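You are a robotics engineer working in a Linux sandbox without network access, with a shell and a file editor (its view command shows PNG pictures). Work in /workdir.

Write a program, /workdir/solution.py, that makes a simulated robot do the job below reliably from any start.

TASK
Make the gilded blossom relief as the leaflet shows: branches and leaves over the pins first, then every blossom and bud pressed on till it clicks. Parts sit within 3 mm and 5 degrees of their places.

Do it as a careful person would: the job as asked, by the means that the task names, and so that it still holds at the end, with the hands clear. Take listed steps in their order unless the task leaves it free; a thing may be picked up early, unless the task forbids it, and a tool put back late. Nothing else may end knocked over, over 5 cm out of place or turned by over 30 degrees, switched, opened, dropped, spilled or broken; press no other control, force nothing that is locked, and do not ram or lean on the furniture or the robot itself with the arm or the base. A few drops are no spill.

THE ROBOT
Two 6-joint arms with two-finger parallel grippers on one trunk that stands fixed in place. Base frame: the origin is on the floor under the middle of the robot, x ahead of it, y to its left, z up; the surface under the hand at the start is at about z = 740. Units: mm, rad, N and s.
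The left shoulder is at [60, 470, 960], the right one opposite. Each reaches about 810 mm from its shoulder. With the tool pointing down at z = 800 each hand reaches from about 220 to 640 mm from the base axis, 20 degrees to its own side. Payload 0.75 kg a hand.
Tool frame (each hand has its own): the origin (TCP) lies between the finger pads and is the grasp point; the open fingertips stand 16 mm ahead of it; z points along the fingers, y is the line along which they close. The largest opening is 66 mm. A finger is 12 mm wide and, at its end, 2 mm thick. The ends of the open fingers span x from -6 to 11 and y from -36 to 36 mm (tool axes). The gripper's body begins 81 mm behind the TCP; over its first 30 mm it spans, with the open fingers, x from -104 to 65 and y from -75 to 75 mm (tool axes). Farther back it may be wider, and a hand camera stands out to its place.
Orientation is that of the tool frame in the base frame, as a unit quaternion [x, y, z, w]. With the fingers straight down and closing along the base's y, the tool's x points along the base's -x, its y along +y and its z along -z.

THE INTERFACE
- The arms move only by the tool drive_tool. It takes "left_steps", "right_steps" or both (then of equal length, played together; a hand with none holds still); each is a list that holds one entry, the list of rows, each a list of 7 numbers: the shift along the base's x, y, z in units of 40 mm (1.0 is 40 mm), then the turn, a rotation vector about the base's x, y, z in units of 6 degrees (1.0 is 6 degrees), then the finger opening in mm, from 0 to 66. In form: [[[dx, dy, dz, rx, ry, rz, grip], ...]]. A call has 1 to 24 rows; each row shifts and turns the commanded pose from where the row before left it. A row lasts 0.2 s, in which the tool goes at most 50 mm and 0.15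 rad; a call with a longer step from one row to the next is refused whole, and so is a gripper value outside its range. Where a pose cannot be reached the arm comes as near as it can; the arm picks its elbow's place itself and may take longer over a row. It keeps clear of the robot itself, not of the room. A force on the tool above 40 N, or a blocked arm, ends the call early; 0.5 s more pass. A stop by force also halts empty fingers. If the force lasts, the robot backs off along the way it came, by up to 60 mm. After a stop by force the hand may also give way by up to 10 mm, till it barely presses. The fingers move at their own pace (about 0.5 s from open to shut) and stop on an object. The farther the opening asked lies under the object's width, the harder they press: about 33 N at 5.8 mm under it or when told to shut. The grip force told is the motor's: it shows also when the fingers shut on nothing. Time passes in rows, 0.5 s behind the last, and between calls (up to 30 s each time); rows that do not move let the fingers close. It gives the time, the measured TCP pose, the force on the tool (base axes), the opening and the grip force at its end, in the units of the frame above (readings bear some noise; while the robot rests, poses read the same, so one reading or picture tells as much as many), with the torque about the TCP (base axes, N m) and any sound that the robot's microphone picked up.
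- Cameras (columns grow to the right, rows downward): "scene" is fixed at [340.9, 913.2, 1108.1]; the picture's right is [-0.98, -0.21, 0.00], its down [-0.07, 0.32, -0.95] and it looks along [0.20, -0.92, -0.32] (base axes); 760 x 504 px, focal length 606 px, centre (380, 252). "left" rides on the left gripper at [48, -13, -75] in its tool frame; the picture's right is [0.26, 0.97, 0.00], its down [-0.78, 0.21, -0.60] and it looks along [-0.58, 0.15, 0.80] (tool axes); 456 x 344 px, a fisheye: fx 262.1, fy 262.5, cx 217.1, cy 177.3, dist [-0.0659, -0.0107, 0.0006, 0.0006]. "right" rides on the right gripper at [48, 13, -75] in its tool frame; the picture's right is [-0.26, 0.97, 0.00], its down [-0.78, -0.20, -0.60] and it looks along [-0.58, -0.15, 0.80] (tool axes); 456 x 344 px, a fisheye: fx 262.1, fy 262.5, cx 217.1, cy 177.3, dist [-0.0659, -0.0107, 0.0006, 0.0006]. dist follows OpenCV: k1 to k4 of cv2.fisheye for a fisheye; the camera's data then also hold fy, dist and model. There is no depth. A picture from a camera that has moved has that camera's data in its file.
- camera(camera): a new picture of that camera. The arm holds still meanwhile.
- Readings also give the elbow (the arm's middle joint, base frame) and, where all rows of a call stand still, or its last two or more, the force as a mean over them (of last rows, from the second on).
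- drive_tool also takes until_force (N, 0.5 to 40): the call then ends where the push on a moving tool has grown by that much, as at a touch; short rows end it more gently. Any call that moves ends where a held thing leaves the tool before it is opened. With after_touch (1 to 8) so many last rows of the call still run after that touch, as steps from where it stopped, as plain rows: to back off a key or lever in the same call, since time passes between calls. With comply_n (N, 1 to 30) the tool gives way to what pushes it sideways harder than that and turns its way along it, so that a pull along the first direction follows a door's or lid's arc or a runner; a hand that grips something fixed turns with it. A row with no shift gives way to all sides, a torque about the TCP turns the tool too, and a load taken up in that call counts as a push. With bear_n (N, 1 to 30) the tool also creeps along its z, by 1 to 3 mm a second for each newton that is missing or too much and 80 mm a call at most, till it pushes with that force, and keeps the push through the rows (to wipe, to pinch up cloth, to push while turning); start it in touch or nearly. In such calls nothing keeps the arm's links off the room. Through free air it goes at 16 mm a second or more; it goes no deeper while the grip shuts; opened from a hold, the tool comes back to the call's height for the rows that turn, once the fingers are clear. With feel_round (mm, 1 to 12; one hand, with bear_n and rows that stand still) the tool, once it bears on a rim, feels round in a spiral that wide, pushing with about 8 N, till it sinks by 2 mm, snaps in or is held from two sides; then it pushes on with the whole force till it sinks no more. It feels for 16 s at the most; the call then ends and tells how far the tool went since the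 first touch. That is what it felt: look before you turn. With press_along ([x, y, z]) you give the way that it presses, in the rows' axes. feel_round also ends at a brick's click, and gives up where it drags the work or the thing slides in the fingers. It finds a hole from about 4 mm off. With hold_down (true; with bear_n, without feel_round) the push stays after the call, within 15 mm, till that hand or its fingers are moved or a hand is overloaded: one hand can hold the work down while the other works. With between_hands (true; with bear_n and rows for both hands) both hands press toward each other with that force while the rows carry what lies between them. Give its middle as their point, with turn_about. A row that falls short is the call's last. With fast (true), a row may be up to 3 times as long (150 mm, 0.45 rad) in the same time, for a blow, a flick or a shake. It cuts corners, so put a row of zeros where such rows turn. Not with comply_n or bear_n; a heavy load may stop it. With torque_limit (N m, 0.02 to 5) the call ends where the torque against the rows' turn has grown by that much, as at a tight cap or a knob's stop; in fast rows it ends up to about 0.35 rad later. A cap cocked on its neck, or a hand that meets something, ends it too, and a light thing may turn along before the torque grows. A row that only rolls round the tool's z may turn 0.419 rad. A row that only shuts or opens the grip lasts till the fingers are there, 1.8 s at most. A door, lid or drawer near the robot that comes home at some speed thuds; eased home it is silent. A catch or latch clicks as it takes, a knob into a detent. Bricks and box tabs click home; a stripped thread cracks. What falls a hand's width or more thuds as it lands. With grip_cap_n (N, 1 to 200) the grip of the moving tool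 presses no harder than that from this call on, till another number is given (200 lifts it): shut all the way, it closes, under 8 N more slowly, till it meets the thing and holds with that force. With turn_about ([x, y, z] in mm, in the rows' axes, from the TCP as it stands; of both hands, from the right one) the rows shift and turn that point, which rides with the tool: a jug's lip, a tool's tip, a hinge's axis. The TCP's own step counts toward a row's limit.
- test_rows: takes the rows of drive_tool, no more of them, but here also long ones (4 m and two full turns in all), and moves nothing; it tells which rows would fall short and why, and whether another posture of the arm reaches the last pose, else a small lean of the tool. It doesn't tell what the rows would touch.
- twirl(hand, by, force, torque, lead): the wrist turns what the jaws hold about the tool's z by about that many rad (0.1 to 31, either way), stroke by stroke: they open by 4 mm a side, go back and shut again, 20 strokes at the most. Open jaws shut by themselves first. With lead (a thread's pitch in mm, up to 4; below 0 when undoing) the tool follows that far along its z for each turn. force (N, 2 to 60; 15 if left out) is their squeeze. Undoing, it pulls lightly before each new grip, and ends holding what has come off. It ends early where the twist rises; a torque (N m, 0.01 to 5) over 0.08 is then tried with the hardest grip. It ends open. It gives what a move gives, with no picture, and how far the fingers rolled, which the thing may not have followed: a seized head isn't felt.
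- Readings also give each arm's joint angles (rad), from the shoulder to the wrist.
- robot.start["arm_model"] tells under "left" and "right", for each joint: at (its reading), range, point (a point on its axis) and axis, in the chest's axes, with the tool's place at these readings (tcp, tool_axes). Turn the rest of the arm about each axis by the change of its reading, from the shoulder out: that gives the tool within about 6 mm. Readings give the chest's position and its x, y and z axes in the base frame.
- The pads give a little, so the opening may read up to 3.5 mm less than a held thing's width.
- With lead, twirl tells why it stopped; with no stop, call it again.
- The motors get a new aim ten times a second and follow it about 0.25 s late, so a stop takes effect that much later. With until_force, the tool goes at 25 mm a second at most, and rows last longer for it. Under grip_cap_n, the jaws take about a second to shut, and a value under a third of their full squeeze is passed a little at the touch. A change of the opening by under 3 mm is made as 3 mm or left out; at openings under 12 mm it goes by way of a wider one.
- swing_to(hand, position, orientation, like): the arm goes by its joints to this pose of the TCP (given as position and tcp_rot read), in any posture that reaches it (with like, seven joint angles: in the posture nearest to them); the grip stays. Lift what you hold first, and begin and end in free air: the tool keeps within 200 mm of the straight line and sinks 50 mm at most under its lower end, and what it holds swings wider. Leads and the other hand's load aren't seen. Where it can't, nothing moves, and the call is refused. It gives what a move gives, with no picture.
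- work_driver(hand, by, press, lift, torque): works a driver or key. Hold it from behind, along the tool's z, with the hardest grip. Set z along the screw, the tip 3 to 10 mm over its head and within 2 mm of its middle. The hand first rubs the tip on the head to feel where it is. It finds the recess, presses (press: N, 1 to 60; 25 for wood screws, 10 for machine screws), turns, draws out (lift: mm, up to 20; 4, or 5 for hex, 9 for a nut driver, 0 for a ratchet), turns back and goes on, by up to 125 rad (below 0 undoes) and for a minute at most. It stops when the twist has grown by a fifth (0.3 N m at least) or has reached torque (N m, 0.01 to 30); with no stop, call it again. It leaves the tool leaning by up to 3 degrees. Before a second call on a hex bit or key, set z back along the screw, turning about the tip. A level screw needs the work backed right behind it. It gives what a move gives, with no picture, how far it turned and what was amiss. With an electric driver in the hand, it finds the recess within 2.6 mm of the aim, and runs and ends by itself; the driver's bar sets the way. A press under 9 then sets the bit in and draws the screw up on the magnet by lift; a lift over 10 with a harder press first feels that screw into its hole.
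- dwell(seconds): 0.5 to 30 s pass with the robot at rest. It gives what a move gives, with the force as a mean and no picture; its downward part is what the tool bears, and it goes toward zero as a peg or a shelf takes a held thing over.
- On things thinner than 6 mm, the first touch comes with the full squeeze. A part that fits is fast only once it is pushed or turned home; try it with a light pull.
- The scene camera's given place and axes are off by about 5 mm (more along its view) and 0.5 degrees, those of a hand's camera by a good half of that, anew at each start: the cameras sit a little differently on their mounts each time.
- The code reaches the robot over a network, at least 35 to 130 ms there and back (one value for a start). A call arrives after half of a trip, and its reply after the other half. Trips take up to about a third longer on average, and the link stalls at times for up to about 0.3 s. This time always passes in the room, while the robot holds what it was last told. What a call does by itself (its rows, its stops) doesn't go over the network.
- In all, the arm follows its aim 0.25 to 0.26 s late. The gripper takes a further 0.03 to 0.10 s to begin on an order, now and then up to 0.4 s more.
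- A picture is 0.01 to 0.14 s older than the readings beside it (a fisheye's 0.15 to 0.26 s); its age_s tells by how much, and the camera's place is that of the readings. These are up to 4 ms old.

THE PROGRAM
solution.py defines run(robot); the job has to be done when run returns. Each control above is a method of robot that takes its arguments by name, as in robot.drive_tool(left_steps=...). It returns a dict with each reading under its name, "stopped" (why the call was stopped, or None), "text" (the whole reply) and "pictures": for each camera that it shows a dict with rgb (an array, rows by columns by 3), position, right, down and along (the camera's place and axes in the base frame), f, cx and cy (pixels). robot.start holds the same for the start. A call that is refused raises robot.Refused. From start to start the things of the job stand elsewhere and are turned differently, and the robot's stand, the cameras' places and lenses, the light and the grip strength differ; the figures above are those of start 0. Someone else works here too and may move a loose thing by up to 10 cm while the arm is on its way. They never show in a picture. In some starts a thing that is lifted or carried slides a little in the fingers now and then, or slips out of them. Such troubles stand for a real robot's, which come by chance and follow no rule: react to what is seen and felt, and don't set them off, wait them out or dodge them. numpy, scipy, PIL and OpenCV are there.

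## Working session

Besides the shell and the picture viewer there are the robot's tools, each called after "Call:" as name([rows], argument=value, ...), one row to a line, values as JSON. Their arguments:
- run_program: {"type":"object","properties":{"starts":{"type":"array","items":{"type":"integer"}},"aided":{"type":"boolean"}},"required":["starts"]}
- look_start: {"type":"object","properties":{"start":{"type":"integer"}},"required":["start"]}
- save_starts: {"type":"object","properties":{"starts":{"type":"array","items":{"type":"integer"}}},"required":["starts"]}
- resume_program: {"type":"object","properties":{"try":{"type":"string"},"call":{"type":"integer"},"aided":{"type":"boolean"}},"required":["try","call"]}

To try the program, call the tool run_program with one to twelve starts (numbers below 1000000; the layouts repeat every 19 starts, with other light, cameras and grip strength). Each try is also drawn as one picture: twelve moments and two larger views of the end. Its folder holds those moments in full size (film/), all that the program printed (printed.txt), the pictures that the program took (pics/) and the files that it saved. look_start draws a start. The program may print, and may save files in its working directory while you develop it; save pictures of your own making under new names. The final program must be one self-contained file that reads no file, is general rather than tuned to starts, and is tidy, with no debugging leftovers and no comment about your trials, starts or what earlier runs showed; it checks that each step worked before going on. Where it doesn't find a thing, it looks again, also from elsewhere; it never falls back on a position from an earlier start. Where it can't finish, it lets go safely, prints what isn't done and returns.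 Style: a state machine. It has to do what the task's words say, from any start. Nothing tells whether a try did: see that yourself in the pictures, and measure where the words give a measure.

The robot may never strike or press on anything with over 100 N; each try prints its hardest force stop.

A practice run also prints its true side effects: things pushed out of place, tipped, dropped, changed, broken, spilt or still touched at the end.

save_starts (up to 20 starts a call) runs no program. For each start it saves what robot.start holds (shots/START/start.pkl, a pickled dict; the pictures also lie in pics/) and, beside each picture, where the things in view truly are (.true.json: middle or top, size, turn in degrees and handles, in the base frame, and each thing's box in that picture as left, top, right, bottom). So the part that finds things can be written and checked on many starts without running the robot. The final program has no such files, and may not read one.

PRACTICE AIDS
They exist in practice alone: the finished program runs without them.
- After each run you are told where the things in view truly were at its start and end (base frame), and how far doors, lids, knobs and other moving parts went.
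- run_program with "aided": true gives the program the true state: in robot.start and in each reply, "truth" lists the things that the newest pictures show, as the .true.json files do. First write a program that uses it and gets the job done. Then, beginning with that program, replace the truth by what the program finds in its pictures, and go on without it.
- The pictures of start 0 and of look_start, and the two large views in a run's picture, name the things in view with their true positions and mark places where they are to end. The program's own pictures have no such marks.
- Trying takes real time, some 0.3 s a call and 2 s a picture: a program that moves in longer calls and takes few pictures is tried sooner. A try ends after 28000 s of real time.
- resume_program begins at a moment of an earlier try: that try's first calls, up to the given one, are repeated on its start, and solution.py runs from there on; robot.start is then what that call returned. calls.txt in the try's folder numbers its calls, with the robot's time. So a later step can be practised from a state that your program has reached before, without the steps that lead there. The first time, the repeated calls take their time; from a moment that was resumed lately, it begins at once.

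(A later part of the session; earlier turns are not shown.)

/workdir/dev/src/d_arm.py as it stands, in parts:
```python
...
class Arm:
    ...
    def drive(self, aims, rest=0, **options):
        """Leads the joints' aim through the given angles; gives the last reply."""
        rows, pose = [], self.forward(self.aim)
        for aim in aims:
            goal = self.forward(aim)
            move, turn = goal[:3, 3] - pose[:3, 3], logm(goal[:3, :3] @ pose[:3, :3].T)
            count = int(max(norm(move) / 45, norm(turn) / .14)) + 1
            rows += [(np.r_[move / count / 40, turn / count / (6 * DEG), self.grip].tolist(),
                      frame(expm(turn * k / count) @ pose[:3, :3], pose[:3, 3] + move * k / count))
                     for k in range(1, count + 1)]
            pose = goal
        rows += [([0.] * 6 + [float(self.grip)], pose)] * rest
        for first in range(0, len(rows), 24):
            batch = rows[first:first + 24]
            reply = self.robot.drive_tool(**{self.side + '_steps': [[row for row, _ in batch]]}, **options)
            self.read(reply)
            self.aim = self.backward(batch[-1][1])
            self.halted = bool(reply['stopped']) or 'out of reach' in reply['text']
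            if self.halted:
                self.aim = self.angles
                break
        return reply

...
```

```bash
cd /workdir/runs/016_start7; grep -E "pulled|forecast|==|result|   at |#" printed.txt | sed 's/stopped in row . (right hand)://; s/; the commanded pose is now the measured one//; s/drive_tool//; s/the right tool went since the first touch//' | cut -c1-150 | head -120
```

```text
   #29   the held thing left the tool []
pulled [-20.69  -5.03   2.37] [ 0.2 -0.3 -0.3] 0.0
pulled [-3.72 -4.77 -9.73] [ 3.8  7.3 -4.2] 0.0
forecast [332.04  -8.48] -94.44765939071901
== bud at (-20, 60) inf [ 313.23 -283.  ] 0.0
== bud at (85, 0) 1.4826400619342384 [ 574.23 -264.46] 18.0
   at  60 [-0.62 -0.63 39.43] [ 0.28  0.2  -0.18] F [-6.5 -7.2  1.4] 14.5
   at 35 61 [ 1.1  -0.29 37.67] [ 0.37 -0.27 -0.21] F [1.  1.2 1.9] 14.5
   #62   it sank and bears again, or is held from two sides [': [0.0, 0.2, -1.1]', 'heard: snap']
   at felt 2s 62 [ 1.47  0.3  27.57] [ 0.3  -0.54 -0.1 ] F [-1.7 -2.4  3.6] 14.5
result 0.73 [-1.67  2.81 -0.1   0.69 -0.27 -1.92] [1.37 1.82 0.06 0.31 0.23 0.67]
== bud at (-40, -87) 6.097294335215247 [ 496.   -408.22] 25.0
   at  90 [ 2.03 -0.93 38.47] [-0.45 -0.43  0.1 ] F [0.9 1.3 2. ] 14.4
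   at 35 91 [ 2.57 -0.3  35.36] [-0.45 -0.46  0.11] F [0.5 0.7 1.6] 14.4
   #92   it sank and bears again, or is held from two sides [': [3.8, 3.6, -16.8]']
   at felt 12s 92 [ 6.61 -6.68 18.1 ] [-1.83 -1.36 -0.24] F [-1.  -1.3  1.2] 11.2
   at push 93 [ 8.24 -8.6  22.47] [-1.98 -1.51 -0.22] F [-5.  -8.5  1.7] 11.2
   at push 94 [ 8.59 -9.33 20.63] [-2.02 -1.45 -0.25] F [-4.4 -8.5  1.4] 11.2
   at push 95 [ 8.81 -9.71 18.84] [-1.99 -1.42 -0.26] F [-5.2 -8.8  1.7] 11.2
   at push 96 [ 10.37 -11.55  18.2 ] [-2.17 -1.57 -0.26] F [-5.8 -8.8  3.2] 11.2
   at push 97 [ 11.94 -12.95  18.3 ] [-2.27 -1.67 -0.22] F [-5.1 -6.9  2.6] 11.2
   at push 98 [ 12.6  -13.64  18.23] [-2.25 -1.66 -0.21] F [-6.1 -9.4  3.9] 11.2
   at push 99 [ 13.97 -15.4   18.3 ] [-2.46 -1.81 -0.33] F [-5.3 -9.8  7.4] 11.2
result 0.45 [-13.13 -12.77  -0.26  10.87 -14.77 -12.75] [1.92 1.56 0.06 0.36 0.45 1.01]
== pink blossom at (-125, 36) inf [ 374.37 -264.87] 0.0
== pink blossom at (-88, -5) inf [ 374.37 -264.87] 0.0
== pink blossom at (20, 8) 4.503785796606326 [ 642.88 -285.01] 25.0
   at  131 [ 2.05 -2.65 38.02] [ 0.29  0.45 -0.98] F [-5.7 -8.2  1.9] 27.4
   at 35 132 [ 3.71 -1.86 37.16] [ 0.32 -0.2  -1.02] F [3.1 1.7 2.5] 27.4
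   #133   it sank and bears again, or is held from two sides [': [-2.6, -2.4, -7.7]']
   at felt 10s 133 [ 2.89 -1.13 27.33] [ 0.17 -2.   -0.57] F [-3.7 -2.9  2.5] 27.4
   at push 134 [ 3.25 -1.26 29.25] [ 0.26 -1.68 -0.74] F [ -9.6 -11.8   3.1] 27.4
   at push 135 [ 4.09 -1.21 28.87] [ 0.24 -2.07 -0.77] F [-4.4 -5.4  5. ] 27.6
   at push 136 [ 4.02 -1.14 28.71] [ 0.24 -2.08 -0.76] F [-6.3 -7.1  7.1] 27.6
   at push 137 [ 5.34 -1.21 28.24] [ 0.18 -2.45 -0.73] F [-5.5 -7.  10.6] 27.6
   at push 138 [ 5.47 -1.24 27.9 ] [ 0.16 -2.49 -0.71] F [-11.3 -12.9  14.3] 27.6
   at push 139 [ 6.43 -1.5  27.55] [ 0.13 -2.78 -0.68] F [-13.  -15.6  16.4] 27.6
   at push 140 [ 6.88 -1.62 27.29] [ 0.14 -2.86 -0.74] F [-15.6 -18.5  20. ] 27.6
result 0.92 [-0.76 -0.39 -5.12  0.17 -0.1   1.92] [0.48 0.45 0.3  0.27 0.18 0.33]
== pink blossom at (30, 85) inf [ 374.37 -264.87] 0.0
== pink blossom at (90, -50) 0.3980292743867852 [ 491.78 -352.08] 10.0
   at  168 [ 1.43 -1.68 38.76] [-0.79  0.17 -0.41] F [2.1 1.4 1.7] 27.4
   at 35 169 [ 2.62 -1.63 38.57] [-0.86 -0.15 -0.44] F [ 2.2  1.1 10. ] 27.4
   #170  None [': [0.2, 0.6, -1.4]']
   at felt 17s 170 [ 3.67 -1.48 36.95] [-1.03 -1.88  0.56] F [2.4 2.9 6.2] 27.4
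result 0.12 [-9.38 -2.02  3.57  3.23  0.92 13.27] [2.59 1.64 4.57 0.96 0.99 1.75]
== white blossom at (-105, -70) inf [ 414.17 -207.56] 0.0
== white blossom at (-75, 55) inf [ 414.17 -207.56] 0.0
== white blossom at (-45, -35) 10.109291380588706 [ 522.99 -257.45] 25.0
   at  202 [-0.04 -1.37 39.52] [ 0.77 -0.37  0.92] F [-3.3 -6.9  0.9] 32.2
   at 35 203 [ 1.01 -0.95 36.84] [ 0.78 -0.69  0.9 ] F [0.5 0.5 2.1] 32.2
   #204   it sank and bears again, or is held from two sides [': [-3.0, -2.2, -7.9]', 'heard: snap']
   at felt 7s 204 [ 1.28 -0.06 28.14] [ 0.17 -3.2   1.34] F [-5.  -7.6  1.2] 32.2
result 0.96 [-0.21  0.09  0.79 -0.36  0.18  1.04] [0.39 0.39 0.24 0.22 0.16 0.29]
== white blossom at (25, -55) 3.400510690854575 [ 414.17 -207.56] 18.0
   at  235 [ 0.6  -2.93 38.17] [-0.25  0.11  0.2 ] F [-5.8 -8.3  0.8] 32.2
   at 35 236 [ 0.97 -2.91 35.88] [-0.19 -0.27  0.09] F [2.3 2.1 5.3] 32.2
   #237   it sank and bears again, or is held from two sides [': [-1.9, 1.3, -7.1]']
   at felt 15s 237 [ 3.32 -0.53 28.76] [-0.34 -1.06  0.31] F [-2.2 -2.   0.7] 32.1
   at push 238 [ 3.81 -0.39 31.18] [-0.27 -0.87  0.21] F [ -8.1 -10.4   1.6] 32.1
   at push 239 [ 4.14 -0.6  30.43] [-0.3  -0.98  0.37] F [-3.2 -2.8  9.4] 32.1
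   at push 240 [ 4.   -0.63 28.98] [-0.26 -1.16  0.4 ] F [-2.9 -2.6  9.5] 32.1
   at push 241 [ 3.99 -0.63 28.89] [-0.26 -1.16  0.4 ] F [-6.  -8.5 11. ] 32.1
   at push 242 [ 4.27 -0.59 28.79] [-0.26 -1.25  0.34] F [-7.7 -8.9 14.8] 32.1
   at push 243 [ 4.55 -0.63 28.69] [-0.26 -1.32  0.35] F [-10.7 -13.5  18.1] 32.1
   at push 244 [ 5.91 -0.78 28.41] [-0.32 -1.71  0.36] F [ -8.5 -11.4  19.8] 32.1
result 0.94 [-0.2   0.15  0.55  0.38  0.09  2.17] [0.46 0.46 0.22 0.2  0.15 0.3 ]
== white blossom at (75, 50) 5.737015834128902 [ 653.32 -226.5 ] 25.0
   at  275 [ 0.28  0.04 38.7 ] [ 0.22  0.15 -0.1 ] F [-3.  -2.4 -1.1] 0.0
   at 35 276 [ 2.03 -0.51 37.3 ] [-0.05 -0.77 -0.14] F [ 5.3  3.8 -0.8] 0.0
   #277  None [': [0.3, -3.1, -0.1]']
   at felt 19s 277 [ 3.11 -4.12 17.71] [-0.35 -3.31  0.16] F [7.2 7.6 8.5] 0.0
   at push 278 [ 2.31 -4.12 17.83] [-0.31 -2.9   0.16] F [-3.9 -2.9  8.6] 0.0
   at push 279 [ 2.51 -4.21 17.56] [-0.39 -2.88  0.23] F [-6.6 -5.  13.6] 0.0
   at push 280 [ 3.87 -4.78 17.88] [-0.44 -3.03  0.14] F [-8.  -6.6 14.1] 0.0
   at push 281 [ 4.51 -4.95 17.92] [-0.49 -3.22  0.13] F [-6.9 -5.  15.6] 0.0
   at push 282 [ 6.09 -5.44 17.69] [-0.61 -3.54  0.13] F [-6.1 -5.7 17.9] 0.0
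   at push 283 [ 6.98 -5.92 17.64] [-0.68 -3.78  0.09] F [-9.5 -7.7 20.5] 0.0
   at push 284 [ 8.76 -6.25 17.67] [-0.83 -4.14  0.16] F [-9.5 -8.7 21.5] 0.0
result 0.03 [  0.66  -5.16   0.13   8.42  -7.   -12.07] [4.95 5.43 5.7  1.76 1.03 2.27]
```

```bash
cd /workdir; ls; ls dev dev/src; wc -l dev/src/*.py dev/*.py
```

```text
dev
pics
runs
shots
solution.py
start0
dev:
__pycache__
a.png
b.png
ba.py
build.py
data0.pkl
data0.py
dbg.py
ex.py
ex2.py
fing.py
fing2.py
fit0.pkl
fit0.py
fit1.pkl
fit1.py
fit2.py
geo.py
kin0.py
leaf.py
leaf2.py
leaflet0.png
leaflet1.png
leaflet10.png
leaflet11.png
leaflet12.png
leaflet13.png
leaflet14.png
leaflet15.png
leaflet16.png
leaflet17.png
leaflet18.png
leaflet2.png
leaflet3.png
leaflet4.png
leaflet5.png
leaflet6.png
leaflet7.png
leaflet8.png
leaflet9.png
m0.png
m1.png
m2.png
m3.png
m4.png
mont.py
ortho.py
parts.py
parts2.py
plot.py
rec.py
ref.png
relief.py
src
t1.py
t2.py
t3.py
t4.py
truth.py
vis0.py
vis1.py
xlib.py

dev/src:
a_geometry.py
b_shapes.py
c_vision.py
d_arm.py
e_scene.py
f_plan.py
    91 dev/src/a_geometry.py
   172 dev/src/b_shapes.py
   179 dev/src/c_vision.py
   165 dev/src/d_arm.py
   180 dev/src/e_scene.py
   124 dev/src/f_plan.py
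    54 dev/ba.py
     4 dev/build.py
    29 dev/data0.py
    15 dev/dbg.py
    40 dev/ex.py
    55 dev/ex2.py
    25 dev/fing.py
    20 dev/fing2.py
    38 dev/fit0.py
    13 dev/fit1.py
    31 dev/fit2.py
    16 dev/geo.py
    21 dev/kin0.py
    27 dev/leaf.py
    16 dev/leaf2.py
    15 dev/mont.py
    18 dev/ortho.py
    49 dev/parts.py
    49 dev/parts2.py
    11 dev/plot.py
    15 dev/rec.py
   911 dev/relief.py
    15 dev/t1.py
    12 dev/t2.py
    10 dev/t3.py
    27 dev/t4.py
    30 dev/truth.py
    29 dev/vis0.py
    96 dev/vis1.py
    32 dev/xlib.py
  2634 total
```

```bash
cd /workdir/dev; cat src/a_geometry.py src/b_shapes.py
```

```text
import cv2
import numpy as np
from scipy.spatial.transform import Rotation

UP = np.array([0., 0., 1.])
DEG = np.pi / 180


# ---------------------------------------------------------------- geometry

def rx(a):
    return np.array([[1, 0, 0], [0, np.cos(a), -np.sin(a)], [0, np.sin(a), np.cos(a)]])


def ry(a):
    return np.array([[np.cos(a), 0, np.sin(a)], [0, 1, 0], [-np.sin(a), 0, np.cos(a)]])


def rz(a):
    return np.array([[np.cos(a), -np.sin(a), 0], [np.sin(a), np.cos(a), 0], [0, 0, 1]])


def expm(vector):
    return cv2.Rodrigues(np.asarray(vector, float))[0]


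def logm(matrix):
    return Rotation.from_matrix(matrix).as_rotvec()


def frame(rotation=np.eye(3), position=(0, 0, 0)):
    pose = np.eye(4)
    pose[:3, :3], pose[:3, 3] = rotation, position
    return pose


def shift(*position):
    return frame(position=np.ravel(position))


def flat(x, y, z, yaw):
    return frame(rz(yaw), (x, y, z))


def inv(pose):
    return frame(pose[:3, :3].T, -pose[:3, :3].T @ pose[:3, 3])


def apply(pose, points):
    return np.asarray(points) @ pose[:3, :3].T + pose[:3, 3]


def twist(six):
    """The pose for a rotation vector followed by a shift."""
    return frame(expm(six[:3]), six[3:])


def untwist(pose):
    return np.r_[logm(pose[:3, :3]), pose[:3, 3]]


def yaw_of(pose):
    return np.arctan2(pose[1, 0] - pose[0, 1], pose[0, 0] + pose[1, 1])


def lean_of(pose):
    return np.arccos(np.clip(pose[2, 2], -1, 1))


def wrap(angle, period=2 * np.pi):
    return (angle + period / 2) % period - period / 2


def norm(vector):
    return np.linalg.norm(vector, axis=-1)


def apart(a, b):
    """The level distance between two poses."""
    return norm(a[:2, 3] - b[:2, 3])


def spread(*sigmas):
    return np.diag(np.square(np.hstack(sigmas)))


def pointing(heading, tilt):
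    """A tool that points down, leans out towards the heading and closes across it."""
    return rz(heading) @ ry(np.pi - tilt)


# ---------------------------------------------------------------- what the things look like

COLOURS = {'table': (160, 150, 135), 'gold': (195, 140, 45), 'pin': (38, 27, 17), 'wood': (80, 52, 36),
           'pink': (215, 112, 118), 'ruby': (135, 42, 48), 'white': (240, 220, 190), 'amber': (205, 145, 42),
           'green': (120, 160, 75), 'red': (160, 38, 30), 'finger': (35, 30, 25)}
MATERIAL = {name: number for number, name in enumerate(COLOURS)}
CIRCLE = np.stack([np.cos(np.arange(32) * np.pi / 16), np.sin(np.arange(32) * np.pi / 16)], 1)


class Hull:
    """A convex solid given by its corners. It is drawn as if it were `front` mm nearer."""

    def __init__(self, colour, corners, front=0):
        self.colour, self.front = colour, front
        self.corners = np.asarray(corners, float)
        self.middle = self.corners.mean(0)
        self.radius = norm(self.corners - self.middle).max()

    def placed(self, pose):
        return Hull(self.colour, apply(pose, self.corners), self.front)

    def rim(self, eye):
        rays = self.corners - eye
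        rays /= norm(rays)[:, None]
        axis = rays.mean(0) / norm(rays.mean(0))
        if (rays @ axis).min() < .05:
            axis = -UP
        side = np.cross(axis, [.6, .8, .013])
        seen = np.stack([rays @ side, rays @ np.cross(axis, side)], 1) / np.maximum(rays @ axis, 1e-3)[:, None]
        return self.corners[cv2.convexHull(seen.astype(np.float32) * 1000, returnPoints=False)[:, 0]]


class Ellipsoid:
    def __init__(self, colour, middle, axes, front=0):
        self.colour, self.front = colour, front
        self.middle, self.axes = np.asarray(middle, float), np.asarray(axes, float)
        self.radius = norm(self.axes.T).max()

    def placed(self, pose):
        return Ellipsoid(self.colour, apply(pose, self.middle), pose[:3, :3] @ self.axes, self.front)

    def rim(self, eye):
        c = np.linalg.solve(self.axes, eye - self.middle)
        a = np.cross(c, [.6, .8, .013])
        b = np.cross(c, a)
        circle = CIRCLE @ np.array([a / norm(a), b / norm(b)]) * np.sqrt(max(1 - 1 / (c @ c), 1e-6))
        return (c / (c @ c) + circle) @ self.axes.T + self.middle


def lathe(colour, x, y, profile, front=0):
    """A round solid from pairs of radius and height."""
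    return Hull(colour, [(x + r * c, y + r * s, z) for r, z in profile for c, s in CIRCLE], front)


def ring(colour, x, y, radius):
    return [lathe(colour, x, y, [(radius, 0), (radius, 8.7)]), lathe('pin', x, y, [(4.2, 8.7), (4.2, 8.72)], 12)]


def petals(colour, count, out, height, rise, sizes):
    turns = [rz(2 * np.pi * k / count) for k in range(count)]
    return [Ellipsoid(colour, turn @ [out, 0, height], turn @ ry(-rise) @ np.diag(sizes)) for turn in turns]


FINGER_TIP = np.array([(x, y, 16.9) for x in (-1.1, 8.9) for y in (-.1, 1.85)])
FINGER_WAIST = np.array([(x, y, -35) for x in (-19.8, 19.2) for y in (5.05, 24.5)])
FINGER_ROOT = np.array([(x, y, z) for x in (-21, 21)
                        for y, z in ((4.6, -30), (23, -30), (33, -35), (37, -44), (37, -64), (7, -64))])


def finger_solids(opening):
    """Both fingers' wedges, then their roots, in the tool's axes."""
    return [Hull('finger', (corners + [0, opening / 2, 0]) * [1, side, 1])
            for corners in (np.vstack([FINGER_TIP, FINGER_WAIST]), FINGER_ROOT) for side in (1, -1)]


class Kind:
    """A sort of thing. Its origin is on its underside; `discs` (x, y, radius, top) cover it."""

    def __init__(self, name, colour, solids, folds, level, discs, holes=((0, 0),)):
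        self.name, self.colour, self.solids, self.level = name, colour, solids, level
        self.period = 2 * np.pi / folds
        self.turns = [frame(rz(yaw)) for yaw in np.linspace(0, 2 * np.pi, min(folds, 24), False)]
        self.discs, self.holes = np.array(discs, float), np.array(holes, float)
        self.radius = (norm(self.discs[:, :2]) + self.discs[:, 2]).max()
        self.cell = 5. if self.radius > 150 else 2. if self.radius > 40 else 1.25
        self.yaws = np.linspace(0, self.period, int(np.ceil(self.period * self.radius / self.cell / 2.5)), False)
        self.stencils = [self.stencil(yaw) for yaw in self.yaws]

    def stencil(self, yaw):
        """Weights for a view from above: positive on the kind's own colour, negative round it."""
        half = int(self.radius / self.cell) + 5
        inside = np.zeros((2 * half + 1,) * 2, np.uint8)
        for solid in self.solids:
            if solid.colour == self.colour:
                rim = (solid.rim(UP * 1e4) @ rz(yaw).T)[:, :2] / self.cell + half
                cv2.fillPoly(inside, [np.round((rim - (rim - rim.mean(0)) * .04) * 16).astype(np.int32)], 1, shift=4)
        halo = cv2.dilate(inside, cv2.getStructuringElement(cv2.MORPH_ELLIPSE, (9, 9))) - inside
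        return (inside / inside.sum() - halo / halo.sum()).astype(np.float32)


def blossom(name, colour, heart, out, height, sizes, dome):
    solids = petals(colour, 5, out, height, .2, sizes)
    solids += [Ellipsoid(heart, (0, 0, dome), np.diag([4.6, 4.6, 3.2]), 10),
               lathe('pin', 0, 0, [(7.5, 0), (7.5, 8)], -10)]
    return Kind(name, colour, solids, 5, height, [(0, 0, out + sizes[0], 14.5)])


def branch(name, holes, *limbs):
    """Limbs are chains of (u, v, width, height) in the panel's axes; the origin lies between the holes."""
    middle = np.mean(holes, 0)
    holes = holes - middle
    section = [(-1, 0), (1, 0)] + [(np.cos(a), .5 + .5 * np.sin(a)) for a in np.linspace(0, np.pi, 11)]
    solids, discs, spans = [], [(x, y, 9, 9) for x, y in holes], []
    for limb in limbs:
        knots = np.array(limb, float) - [*middle, 0, 0]
        for a, b in zip(knots, knots[1:]):
            length = norm((b - a)[:2])
            step = (b - a) / length
            a, b = [end + sign * 6 * step * (norm(holes - end[:2]).min() < 1) for end, sign in ((a, 1), (b, -1))]
            across = np.array([-step[1], step[0]])
            solids.append(Hull('wood', [(*(k[:2] + across * s * k[2] / 2), z * k[3])
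                                        for k in (a, b) for s, z in section]))
            discs += [(x, y, w / 2 + .5, h) for x, y, w, h in np.linspace(a, b, int(length / 5) + 1)]
            spans.append((a, b))
    for x, y in holes:
        solids += ring('wood', x, y, 8.9)
    kind = Kind(name, 'wood', solids, 1, 5, discs, holes)
    kind.spans, kind.middle = spans, middle
    return kind


WHITE = blossom('white blossom', 'white', 'amber', 10.59, 10.9, (7.1, 6.66, 1.7), 11.3)
PINK = blossom('pink blossom', 'pink', 'ruby', 9.3, 11.2, (5.74, 5.54, 1.66), 11.8)
BUD = Kind('bud', 'red', [lathe('red', 0, 0, [(7.6, 0), (7.6, 11)]),
                          Ellipsoid('red', (0, 0, 10), np.diag([8.02, 8.02, 9.1]))], 360, 10, [(0, 0, 8, 19)])
LEAF = Kind('leaf rosette', 'green', petals('green', 6, 12.87, 5.3, .08, (6.43, 4.47, 2.3)) + ring('green', 0, 0, 8.38),
            6, 5.5, [(0, 0, 19.3, 9)])
BRANCHES = [
    branch('thick branch', [(-105, -70), (-45, -35)],
           [(-141.8, -99.9, 15.4, 9.3), (-105, -70, 14.6, 9.1), (-73.1, -57.9, 14.1, 9.4), (-45, -35, 13.3, 9.4),
            (-18.2, -19.9, 13, 9)]),
    branch('long branch', [(20, 8), (75, 50)],
           [(-6.3, -12.2, 12.9, 8.9), (20, 8, 12.1, 8.8), (44.6, 34.2, 11, 9.2), (75, 50, 10.5, 8.6),
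            (105.8, 64.2, 9.2, 9), (133.2, 92.4, 8.1, 8.8)],
           [(44.6, 33.6, 7.8, 6.2), (42.1, 56, 5.9, 6.2), (34.3, 75.5, 4.2, 6.2)],
           [(108, 63.7, 7.5, 6.2), (135.9, 56.2, 4.5, 6.2)]),
    branch('forked branch', [(-88, -5), (-75, 55)],
           [(-77.9, -44.1, 12.6, 8.9), (-88, -5, 11.8, 8.6), (-87.8, 26.1, 10.3, 9.2), (-75, 55, 9.4, 8.9),
            (-62, 96.2, 8.1, 9)],
           [(-86.9, 26.1, 7.3, 6.2), (-60, 30.2, 6, 6.2), (-40, 45.8, 4.3, 6.2)],
           [(-88.7, 26, 7.4, 6.2), (-102.1, 26.1, 5.9, 6.2), (-116.1, 32.1, 4, 6.2)]),
    branch('bent branch', [(25, -55), (90, -50)],
           [(-14.3, -35.8, 12.9, 8.7), (25, -55, 12, 8.6), (58.2, -46.9, 10.8, 9.1), (90, -50, 9.5, 8.6),
            (136.1, -29.8, 8.7, 8.7)],
           [(58.8, -45.4, 7.5, 6.2), (72.1, -20.9, 4.3, 6.2)])]
KINDS = BRANCHES + [LEAF, BUD, PINK, WHITE]

# The leaflet's design, in the panel's axes: u along its long side, v up the picture.
LEAF_PINS = [(-20, 60), (85, 0), (-40, -87)]
PINK_PINS = [(-125, 36), (-88, -5), (20, 8), (30, 85), (90, -50)]
WHITE_PINS = [(-105, -70), (-75, 55), (-45, -35), (25, -55), (75, 50)]
PINS = np.array(LEAF_PINS + PINK_PINS + WHITE_PINS, float)
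HALF_PANEL = np.array([149.3, 109.1])
FACE, SHOULDER, PIN_TOP = 20., 28.7, 36.
PIN_TIP = [(2.44, 28.5)] + [(2.44 * np.cos(a), 32.7 + 3.3 * np.sin(a)) for a in np.linspace(0, 1.45, 5)]
PANEL = Kind('panel', 'gold',
             [Hull('gold', [(*(HALF_PANEL * (u, v)), z) for u in (-1, 1) for v in (-1, 1) for z in (0, FACE)], -1e6)]
             + [lathe('pin', u, v, [(3.65, FACE), (3.65, 28.5)], -3) for u, v in PINS]
             + [lathe('pin', u, v, PIN_TIP) for u, v in PINS],
             2, FACE, [(0, 0, norm(HALF_PANEL), 0)] + [(u, v, 3.7, PIN_TOP) for u, v in PINS])
```

```bash
cd /workdir/dev; cat src/c_vision.py src/d_arm.py
```

```text
# ---------------------------------------------------------------- pictures

def shades(rgb):
    """Brightness and two colour differences, all logarithmic."""
    log = np.log(np.asarray(rgb, np.float32) + 12)
    return np.stack([.2 * log.sum(-1), log[..., 0] - log[..., 1], .7 * (log[..., 1] - log[..., 2])], -1)


SHADES = shades(list(COLOURS.values()))


def sample(image, pixels):
    return cv2.remap(image, pixels.astype(np.float32), None, cv2.INTER_LINEAR, borderMode=cv2.BORDER_REPLICATE)


class Match:
    """A model laid on a picture: its pose in the camera's axes, how sure that is, and how well the edges agree."""

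    def __init__(self, pose, covariance, agreeing=0, visible=0):
        self.pose, self.covariance, self.agreeing = pose, covariance, agreeing
        self.score = agreeing / (visible + 4)


class Picture:
    """A picture of a hand's fisheye camera. Bodies are pairs of solids and a pose in the camera's axes."""

    def __init__(self, data):
        self.rgb = np.asarray(data['rgb'])
        self.size = np.array(self.rgb.shape[1::-1])
        u, _, vt = np.linalg.svd(np.array([data['right'], data['down'], data['along']], float).T)
        self.told = frame(u @ vt, data['position'])
        self.focal = np.array([data['f'], data['fy']])
        self.centre = np.array([data['cx'], data['cy']])
        self.lens = np.r_[data['dist'][::-1], 1]
        self.shades = shades(self.rgb)
        self.light = (self.rgb.astype(np.float32) / 255) ** 2.2 * 255
        self.hidden = np.zeros(self.size[::-1] * 2, bool)

    def project(self, points):
        off = np.maximum(np.hypot(points[..., 0], points[..., 1]), 1e-9)
        angle = np.minimum(np.arctan2(off, points[..., 2]), 1.6)
        return points[..., :2] * (angle * np.polyval(self.lens, angle ** 2) / off)[..., None] * self.focal + self.centre

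    def shows(self, pixels):
        inside = ((pixels > 4) & (pixels < self.size - 5)).all(-1) & (norm(pixels - self.size / 2) < 236)
        return inside & ~self.lookup(self.hidden, pixels)

    def lookup(self, fine, pixels):
        """Reads an image of twice the picture's resolution."""
        at = np.clip(np.round(pixels * 2 + .5).astype(int), 0, self.size * 2 - 1)
        return fine[at[..., 1], at[..., 0]]

    def outlines(self, bodies):
        """Draws the solids, far ones first; gives their outlines and an image of their numbers."""
        found = []
        for number, (solids, pose) in enumerate(bodies):
            eye = inv(pose)[:3, 3]
            for solid in solids:
                middle = apply(pose, solid.middle)
                if middle[2] + solid.radius < .5 * norm(middle):
                    continue
                rim = solid.rim(eye)
                rim = np.vstack([rim, rim[:1]])
                rays = (rim - eye) / norm(rim - eye)[:, None]
                way = np.r_[0, np.cumsum(norm(np.diff(rays, axis=0)) + 1e-9)] * self.focal[0]
                steps = np.linspace(0, way[-1], max(12, int(way[-1] / (5 if solid.radius > 100 else 1.6))), False)
                rim = np.stack([np.interp(steps, way, column) for column in rim.T], 1)
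                found.append((norm(middle) - solid.front, number, MATERIAL[solid.colour], rim, self.project(apply(pose, rim))))
        found.sort(key=lambda outline: -outline[0])
        numbers = np.zeros(self.hidden.shape, np.int32)
        for number, outline in enumerate(found):
            cv2.fillPoly(numbers, [np.round((outline[4] * 2 + .5) * 16).astype(np.int32)], number + 1, shift=4)
        return found, numbers

    def hide(self, body, margin):
        disc = cv2.getStructuringElement(cv2.MORPH_ELLIPSE, (4 * margin + 1,) * 2)
        self.hidden |= cv2.dilate((self.outlines([body])[1] > 0).astype(np.uint8), disc) > 0

    def edges(self, bodies):
        """The first body's visible edge points, their pixels and normals, and the materials on both sides."""
        found, numbers = self.outlines(bodies)
        materials = np.array([MATERIAL['table']] + [outline[2] for outline in found])
        parts = [(np.zeros((0, 3)), np.zeros((0, 2)), np.zeros((0, 2)), np.zeros(0, int))]
        for number, (_, body, _, rim, pixels) in enumerate(found):
            if body == 0:
                normals = (np.roll(pixels, -1, 0) - np.roll(pixels, 1, 0))[:, ::-1] * (1, -1)
                normals *= np.sign((normals * (pixels - pixels.mean(0))).sum()) / (norm(normals)[:, None] + 1e-9)
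                parts.append((rim, pixels, normals, np.full(len(rim), number + 1)))
        points, pixels, normals, own = map(np.concatenate, zip(*parts))
        deep, within, beyond, far = (self.lookup(numbers, pixels + off * normals) for off in (-2.2, -1, 1.2, 2.6))
        inner, outer = materials[own], materials[beyond]
        keep = ((materials[deep] == inner) & (materials[within] == inner) & (beyond < own) & (outer != inner)
                & (materials[far] == outer) & self.shows(pixels)
                & ((inner != MATERIAL['finger']) | (points[:, 2] > -22)))
        return points[keep], pixels[keep], normals[keep], inner[keep], outer[keep]

    def seek(self, pixels, normals, inner, outer, reach):
        """How far along its normal each edge really lies, and whether it was found."""
        steps = np.arange(-reach - 3, reach + 3.01, .5)
        lines = pixels[:, None] + steps[None, :, None] * normals[:, None]
        contrast = SHADES[inner] - SHADES[outer]
        contrast /= np.maximum((contrast ** 2).sum(1), .05)[:, None]
        level = np.einsum('ijk,ik->ij', sample(self.shades, lines), contrast)
        count, rows = len(steps) - 12, np.arange(len(pixels))
        fall = sum(level[:, 6 - k:6 - k + count] - level[:, 6 + k:6 + k + count] for k in (1, 2, 3, 4)) / 3.2
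        best = (np.minimum(fall, .8 + .2 * fall) * np.exp(-.5 * (steps[6:-6] / (1.1 * reach)) ** 2)).argmax(1)
        light = sample(self.light, lines)[rows[:, None], best[:, None] + np.arange(13)]
        outside = light[:, 10:12].mean(1)
        change = light[:, 1:3].mean(1) - outside
        # Leaving out the background's own colour keeps its shadows from shifting the edge.
        axis = change - .9 * outside * ((change * outside).sum(1) / ((outside ** 2).sum(1) + 1e-6))[:, None]
        share = np.einsum('ijk,ik->ij', light, axis / ((change * axis).sum(1) + 1e-4)[:, None])
        slope = np.maximum(-np.diff(share), 0)[:, 1:-1] ** 2
        off = steps[6 + best] + slope @ (np.arange(10) - 4.5) * .5 / (slope.sum(1) + 1e-6)
        return off, (fall[rows, best] > .3) & (best > 0) & (best < count - 1)

    def match(self, solids, guess, covariance, others=(), widest=6):
        """Moves a model from the guessed pose, within the given doubt, till its edges lie on the picture's."""
        prior, x = np.linalg.inv(covariance), np.zeros(6)
        for reach in [reach for reach in (24, 16, 10, 6, 4, 2, 2) if reach <= widest]:
            points, pixels, normals, inner, outer = self.edges([(solids, guess @ twist(x)), *others])
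            if len(points) < 8:
                return Match(guess, covariance)
            off, found = self.seek(pixels, normals, inner, outer, reach)
            aims = (pixels * normals).sum(1) + off

            def miss(six):
                return (self.project(apply(guess @ twist(six), points)) * normals).sum(1) - aims

            for _ in range(3):
                misses = miss(x)
                slopes = np.stack([miss(x + step) - misses for step in np.eye(6) * 1e-4], 1) / 1e-4
                weights = found / (1 + (misses / (.4 * reach)) ** 2) ** 2 / (.3 * reach) ** 2
                information = slopes.T @ (slopes * weights[:, None]) + prior
                x = x - np.linalg.solve(information, slopes.T @ (weights * misses) + prior @ x)
        agreeing = (found & (abs(miss(x)) < 1)).sum()
        return Match(guess @ twist(x), np.linalg.inv(information), agreeing, len(points))

    def candidates(self, kind, camera, floor, middle, half, count):
        """Rough poses for a kind on a level floor, from its colour in a square view from above."""
        ticks = np.arange(-half - kind.radius, half + kind.radius, kind.cell)
        grid = np.stack([*np.meshgrid(ticks + middle[0], ticks + middle[1]),
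                         np.full((len(ticks),) * 2, floor + kind.level)], -1)
        pixels = self.project(apply(inv(camera), grid))
        seen = self.shows(pixels)
        if seen.sum() < 50:
            return []
        view = sample(self.shades, pixels)
        bright = np.where(seen, view[..., 0], np.median(view[seen][:, 0]))
        ground = cv2.medianBlur((bright * 70).astype(np.uint8), int(32 / kind.cell) * 2 + 1) / np.float32(70)
        share = colour_share(kind.colour, bright - ground, view[..., 1], view[..., 2] / .7)
        share = np.pad(np.where(seen, share, .4).astype(np.float32), len(kind.stencils[0]) // 2, 'edge')
        scores = np.array([cv2.matchTemplate(share, stencil, cv2.TM_CCORR) for stencil in kind.stencils])
        best, poses = scores.max(0), []
        while len(poses) < count and best.max() > .2:
            row, column = np.unravel_index(best.argmax(), best.shape)
            poses.append(flat(*grid[row, column, :2], floor, kind.yaws[scores[:, row, column].argmax()]))
            best[norm(grid - grid[row, column]) < 25] = 0
        return poses


def colour_share(colour, bright, red, yellow):
    """0 to 1: how well a pixel suits a colour, from its brightness over the ground and its two tints."""
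    def over(value, limit, width=.1):
        return np.clip((value - limit) / width + .5, 0, 1)

    if colour == 'gold':
        return over(yellow, .6, .2) * over(red, .05) * over(bright, -.5)
    if colour == 'green':
        return over(-red, .07)
    if colour == 'red':
        return over(red, .8, .2)
    if colour == 'pink':
        return over(red, .3) * over(-yellow, -.15) * over(-red, -1., .2)
    if colour == 'white':
        return over(bright, .08, .08) * over(-red, -.27) * over(red, -.08) * over(-yellow, -.55, .2)
    return over(-bright, .22, .16) * over(red, .14) * over(-red, -.7) * over(-yellow, -.65, .2) * over(yellow, .02)


# ---------------------------------------------------------------- the arms

LINK_TO_TOOL = ry(np.pi / 2)
REACH = 592.
JOINTS = [0, 1, 3, 4, 5, 6]
TIP = np.array([4., 0., 14.])


class Arm:
    """One arm's geometry and drive. `angles` are as the motors read them; `errors` turn them into true poses."""

    def __init__(self, robot, side):
        self.robot, self.side = robot, side
        self.sign = 1 if side == 'left' else -1
        model = robot.start['arm_model'][side]
        joints = np.array([model['point'][1], model['point'][3], model['point'][5], model['tcp']], float)
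        self.shoulder = joints[0] + robot.start['chest position']
        self.lengths = norm(np.diff(joints, axis=0))
        self.senses, self.zeros, self.readings = np.array([-self.sign, 1, 1, -self.sign, 1, -self.sign]), 0., 0
        self.read(robot.start)
        self.aim, self.grip, self.halted = self.angles + self.springs(self.angles)[0], 66., False
        self.mount = inv(self.forward(self.angles)) @ Picture(robot.start['pictures'][side]).told
        self.fingers, self.errors, self.fingers_seen, self.held = inv(self.mount), np.zeros(12), False, None

    def forward(self, angles):
        upper = rz(angles[0]) @ ry(angles[1])
        lower = upper @ ry(angles[2])
        hand = lower @ rx(angles[3]) @ ry(angles[4]) @ rx(angles[5])
        return frame(hand @ LINK_TO_TOOL, self.shoulder + self.lengths @ [upper[:, 0], lower[:, 0], hand[:, 0]])

    def backward(self, pose):
        a, b, c = self.lengths
        wrist = pose[:3, 3] - c * pose[:3, 2] - self.shoulder
        d = min(norm(wrist), a + b - 1e-3)
        waist = np.arctan2(wrist[1], wrist[0])
        upper = -np.arctan2(wrist[2], norm(wrist[:2])) - np.arccos((a * a + d * d - b * b) / (2 * a * d))
        elbow = np.arccos((d * d - a * a - b * b) / (2 * a * b))
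        m = (rz(waist) @ ry(upper + elbow)).T @ pose[:3, :3] @ LINK_TO_TOOL.T
        return np.array([waist, upper, elbow, np.arctan2(m[1, 0], -m[2, 0]), np.arccos(np.clip(m[0, 0], -1, 1)),
                         np.arctan2(m[0, 1], m[0, 2])])

    def slopes(self, angles):
        """How the tool turns and shifts, in its own axes, with each joint."""
        back = inv(self.forward(angles))
        return np.array([untwist(back @ self.forward(angles + step)) for step in np.eye(6) * 1e-5]).T / 1e-5

    def camera(self, angles, errors=None):
        errors = self.errors if errors is None else errors
        return self.forward(angles + errors[:6]) @ self.mount @ twist(errors[6:])

    def tool(self, angles=None):
        return self.camera(self.angles if angles is None else angles) @ self.fingers

    def angles_for(self, tool):
        return self.backward(tool @ inv(self.mount @ twist(self.errors[6:]) @ self.fingers)) - self.errors[:6]

    def stretch(self, tool):
        return norm(tool[:3, 3] - self.lengths[2] * tool[:3, 2] - self.shoulder)

    def reaches(self, tool):
        if not 230 < self.stretch(tool) < REACH:
            return False
        angles = self.angles_for(tool)
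        return .3 < angles[4] < 2.1 and abs(angles[3]) < 1.7 and abs(angles[5]) < 2.8

    def bearing(self, point):
        return np.arctan2(point[1] - self.shoulder[1], point[0] - self.shoulder[0])

    def read(self, reply):
        """Blends the joints' readings with the tool's, which are finer in position."""
        pose = frame(Rotation.from_quat(reply[self.side + '_tcp_rot']).as_matrix(), reply[self.side + '_position'])
        joints, angles = np.array(reply[self.side + '_joint angles'])[JOINTS] * self.senses, self.backward(pose)
        self.readings += 1
        self.zeros += (angles - joints - self.zeros) / self.readings
        weighted = self.slopes(angles) * np.repeat([.6, .006], 3)[:, None]
        self.angles = angles + np.linalg.solve(weighted.T @ weighted + np.eye(6), joints + self.zeros - angles)
        self.opening = reply[self.side + '_width']
        self.force = np.array(reply[self.side + '_wrist_force'])

    @staticmethod
    def springs(angles):
        """A joint rests at its aim less a sag, give or take its friction's slack; both grow with its load."""
        forearm = .6 * np.cos(angles[1] + angles[2])
        whole = np.cos(angles[1]) + forearm
        return (np.array([0, -.015 * whole, -.01 * forearm, 0, 0, 0]),
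                np.array([.002, .003 + .008 * whole, .005, .0025, .003, .0025]))

    def learn(self, before, trust):
        """After a move in free air, a joint that went has used up its slack; that tells where its aim is."""
        sag, slack = self.springs(self.angles)
        moved, lag = self.angles - before, self.aim - self.angles - sag
        self.aim = self.aim + trust * (np.clip(lag + np.sign(moved) * (abs(moved) > .0015), -slack, slack) - lag)

    def drive(self, aims, rest=0, **options):
        """Leads the joints' aim through the given angles; gives the last reply."""
        rows, pose = [], self.forward(self.aim)
        for aim in aims:
            goal = self.forward(aim)
            move, turn = goal[:3, 3] - pose[:3, 3], logm(goal[:3, :3] @ pose[:3, :3].T)
            count = int(max(norm(move) / 45, norm(turn) / .14)) + 1
            rows += [(np.r_[move / count / 40, turn / count / (6 * DEG), self.grip].tolist(),
                      frame(expm(turn * k / count) @ pose[:3, :3], pose[:3, 3] + move * k / count))
                     for k in range(1, count + 1)]
            pose = goal
        rows += [([0.] * 6 + [float(self.grip)], pose)] * rest
        for first in range(0, len(rows), 24):
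            batch = rows[first:first + 24]
            reply = self.robot.drive_tool(**{self.side + '_steps': [[row for row, _ in batch]]}, **options)
            self.read(reply)
            self.aim = self.backward(batch[-1][1])
            self.halted = bool(reply['stopped']) or 'out of reach' in reply['text']
            if self.halted:
                self.aim = self.angles
                break
        return reply

    def move(self, tools, free=True, **options):
        """Goes through true tool poses, with the joints' sag and slack allowed for."""
        aims, path = [], [self.angles] + [self.angles_for(tool) for tool in tools]
        for before, goal in zip(path, path[1:]):
            sag, slack = self.springs(goal)
            aims.append(goal + sag + slack * np.clip((goal - before) / .003, -1, 1))
        reply = self.drive(aims, 1, **options)
        if free and not self.halted:
            self.learn(path[-2], [.2, .6, .5, .3, .5, .3])
        return reply

    def nudge(self, step, point=TIP, free=True, **options):
        """Shifts a point of the tool a little. The aim isn't turned, as the arm follows turns only in jerks."""
        slopes, turn, before = self.slopes(self.angles), self.tool()[:3, :3], self.angles
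        effect = turn @ (slopes[3:] + np.cross(slopes[:3].T, point).T)
        cause = np.linalg.solve(slopes, np.vstack([np.zeros((3, 3)), turn.T]))
        sag, slack = self.springs(self.angles)
        lag, order = np.clip(self.aim - self.angles - sag, -slack, slack), np.zeros(3)
        for _ in range(100):
            wound = lag + cause @ order
            order += .4 * (step - effect @ (wound - np.clip(wound, -slack, slack)))
        reply = self.drive([self.backward(shift(order) @ self.forward(self.aim))], 1, **options)
        if free and not self.halted:
            self.learn(before, .8)
        return reply

    def miss(self, goal, point=TIP):
        return apply(goal, point) - apply(self.tool(), point)

    def route(self, goal):
        """Poses from here to the goal on an arc round the shoulder, which stays within reach."""
        def polar(pose):
            bearing = self.bearing(pose[:3, 3])
            turn = rz(-bearing) @ pose[:3, :3]
            heading = np.arctan2(-turn[0, 1], turn[1, 1])
            lean = logm(rz(-heading) @ turn @ ry(np.pi))
            return np.r_[bearing, norm((pose[:3, 3] - self.shoulder)[:2]), pose[2, 3], heading, rz(heading) @ lean]

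        a, b = polar(self.tool()), polar(goal)
        size = max(abs(b - a)[0] * b[1] / 30, norm((b - a)[1:3]) / 30, (abs(b - a)[[0, 3]].sum() + norm((b - a)[4:])) / .12)
        return [frame(rz(p[0]) @ expm(p[4:]) @ pointing(p[3], 0),
                      (*(self.shoulder + rz(p[0])[:, 0] * p[1])[:2], p[2])) for p in np.linspace(a, b, int(size) + 2)[1:]]

    def photograph(self):
        data = self.robot.camera(camera=self.side)['pictures'][self.side]
        self.drive([], rest=1)
        return Picture(data)
```

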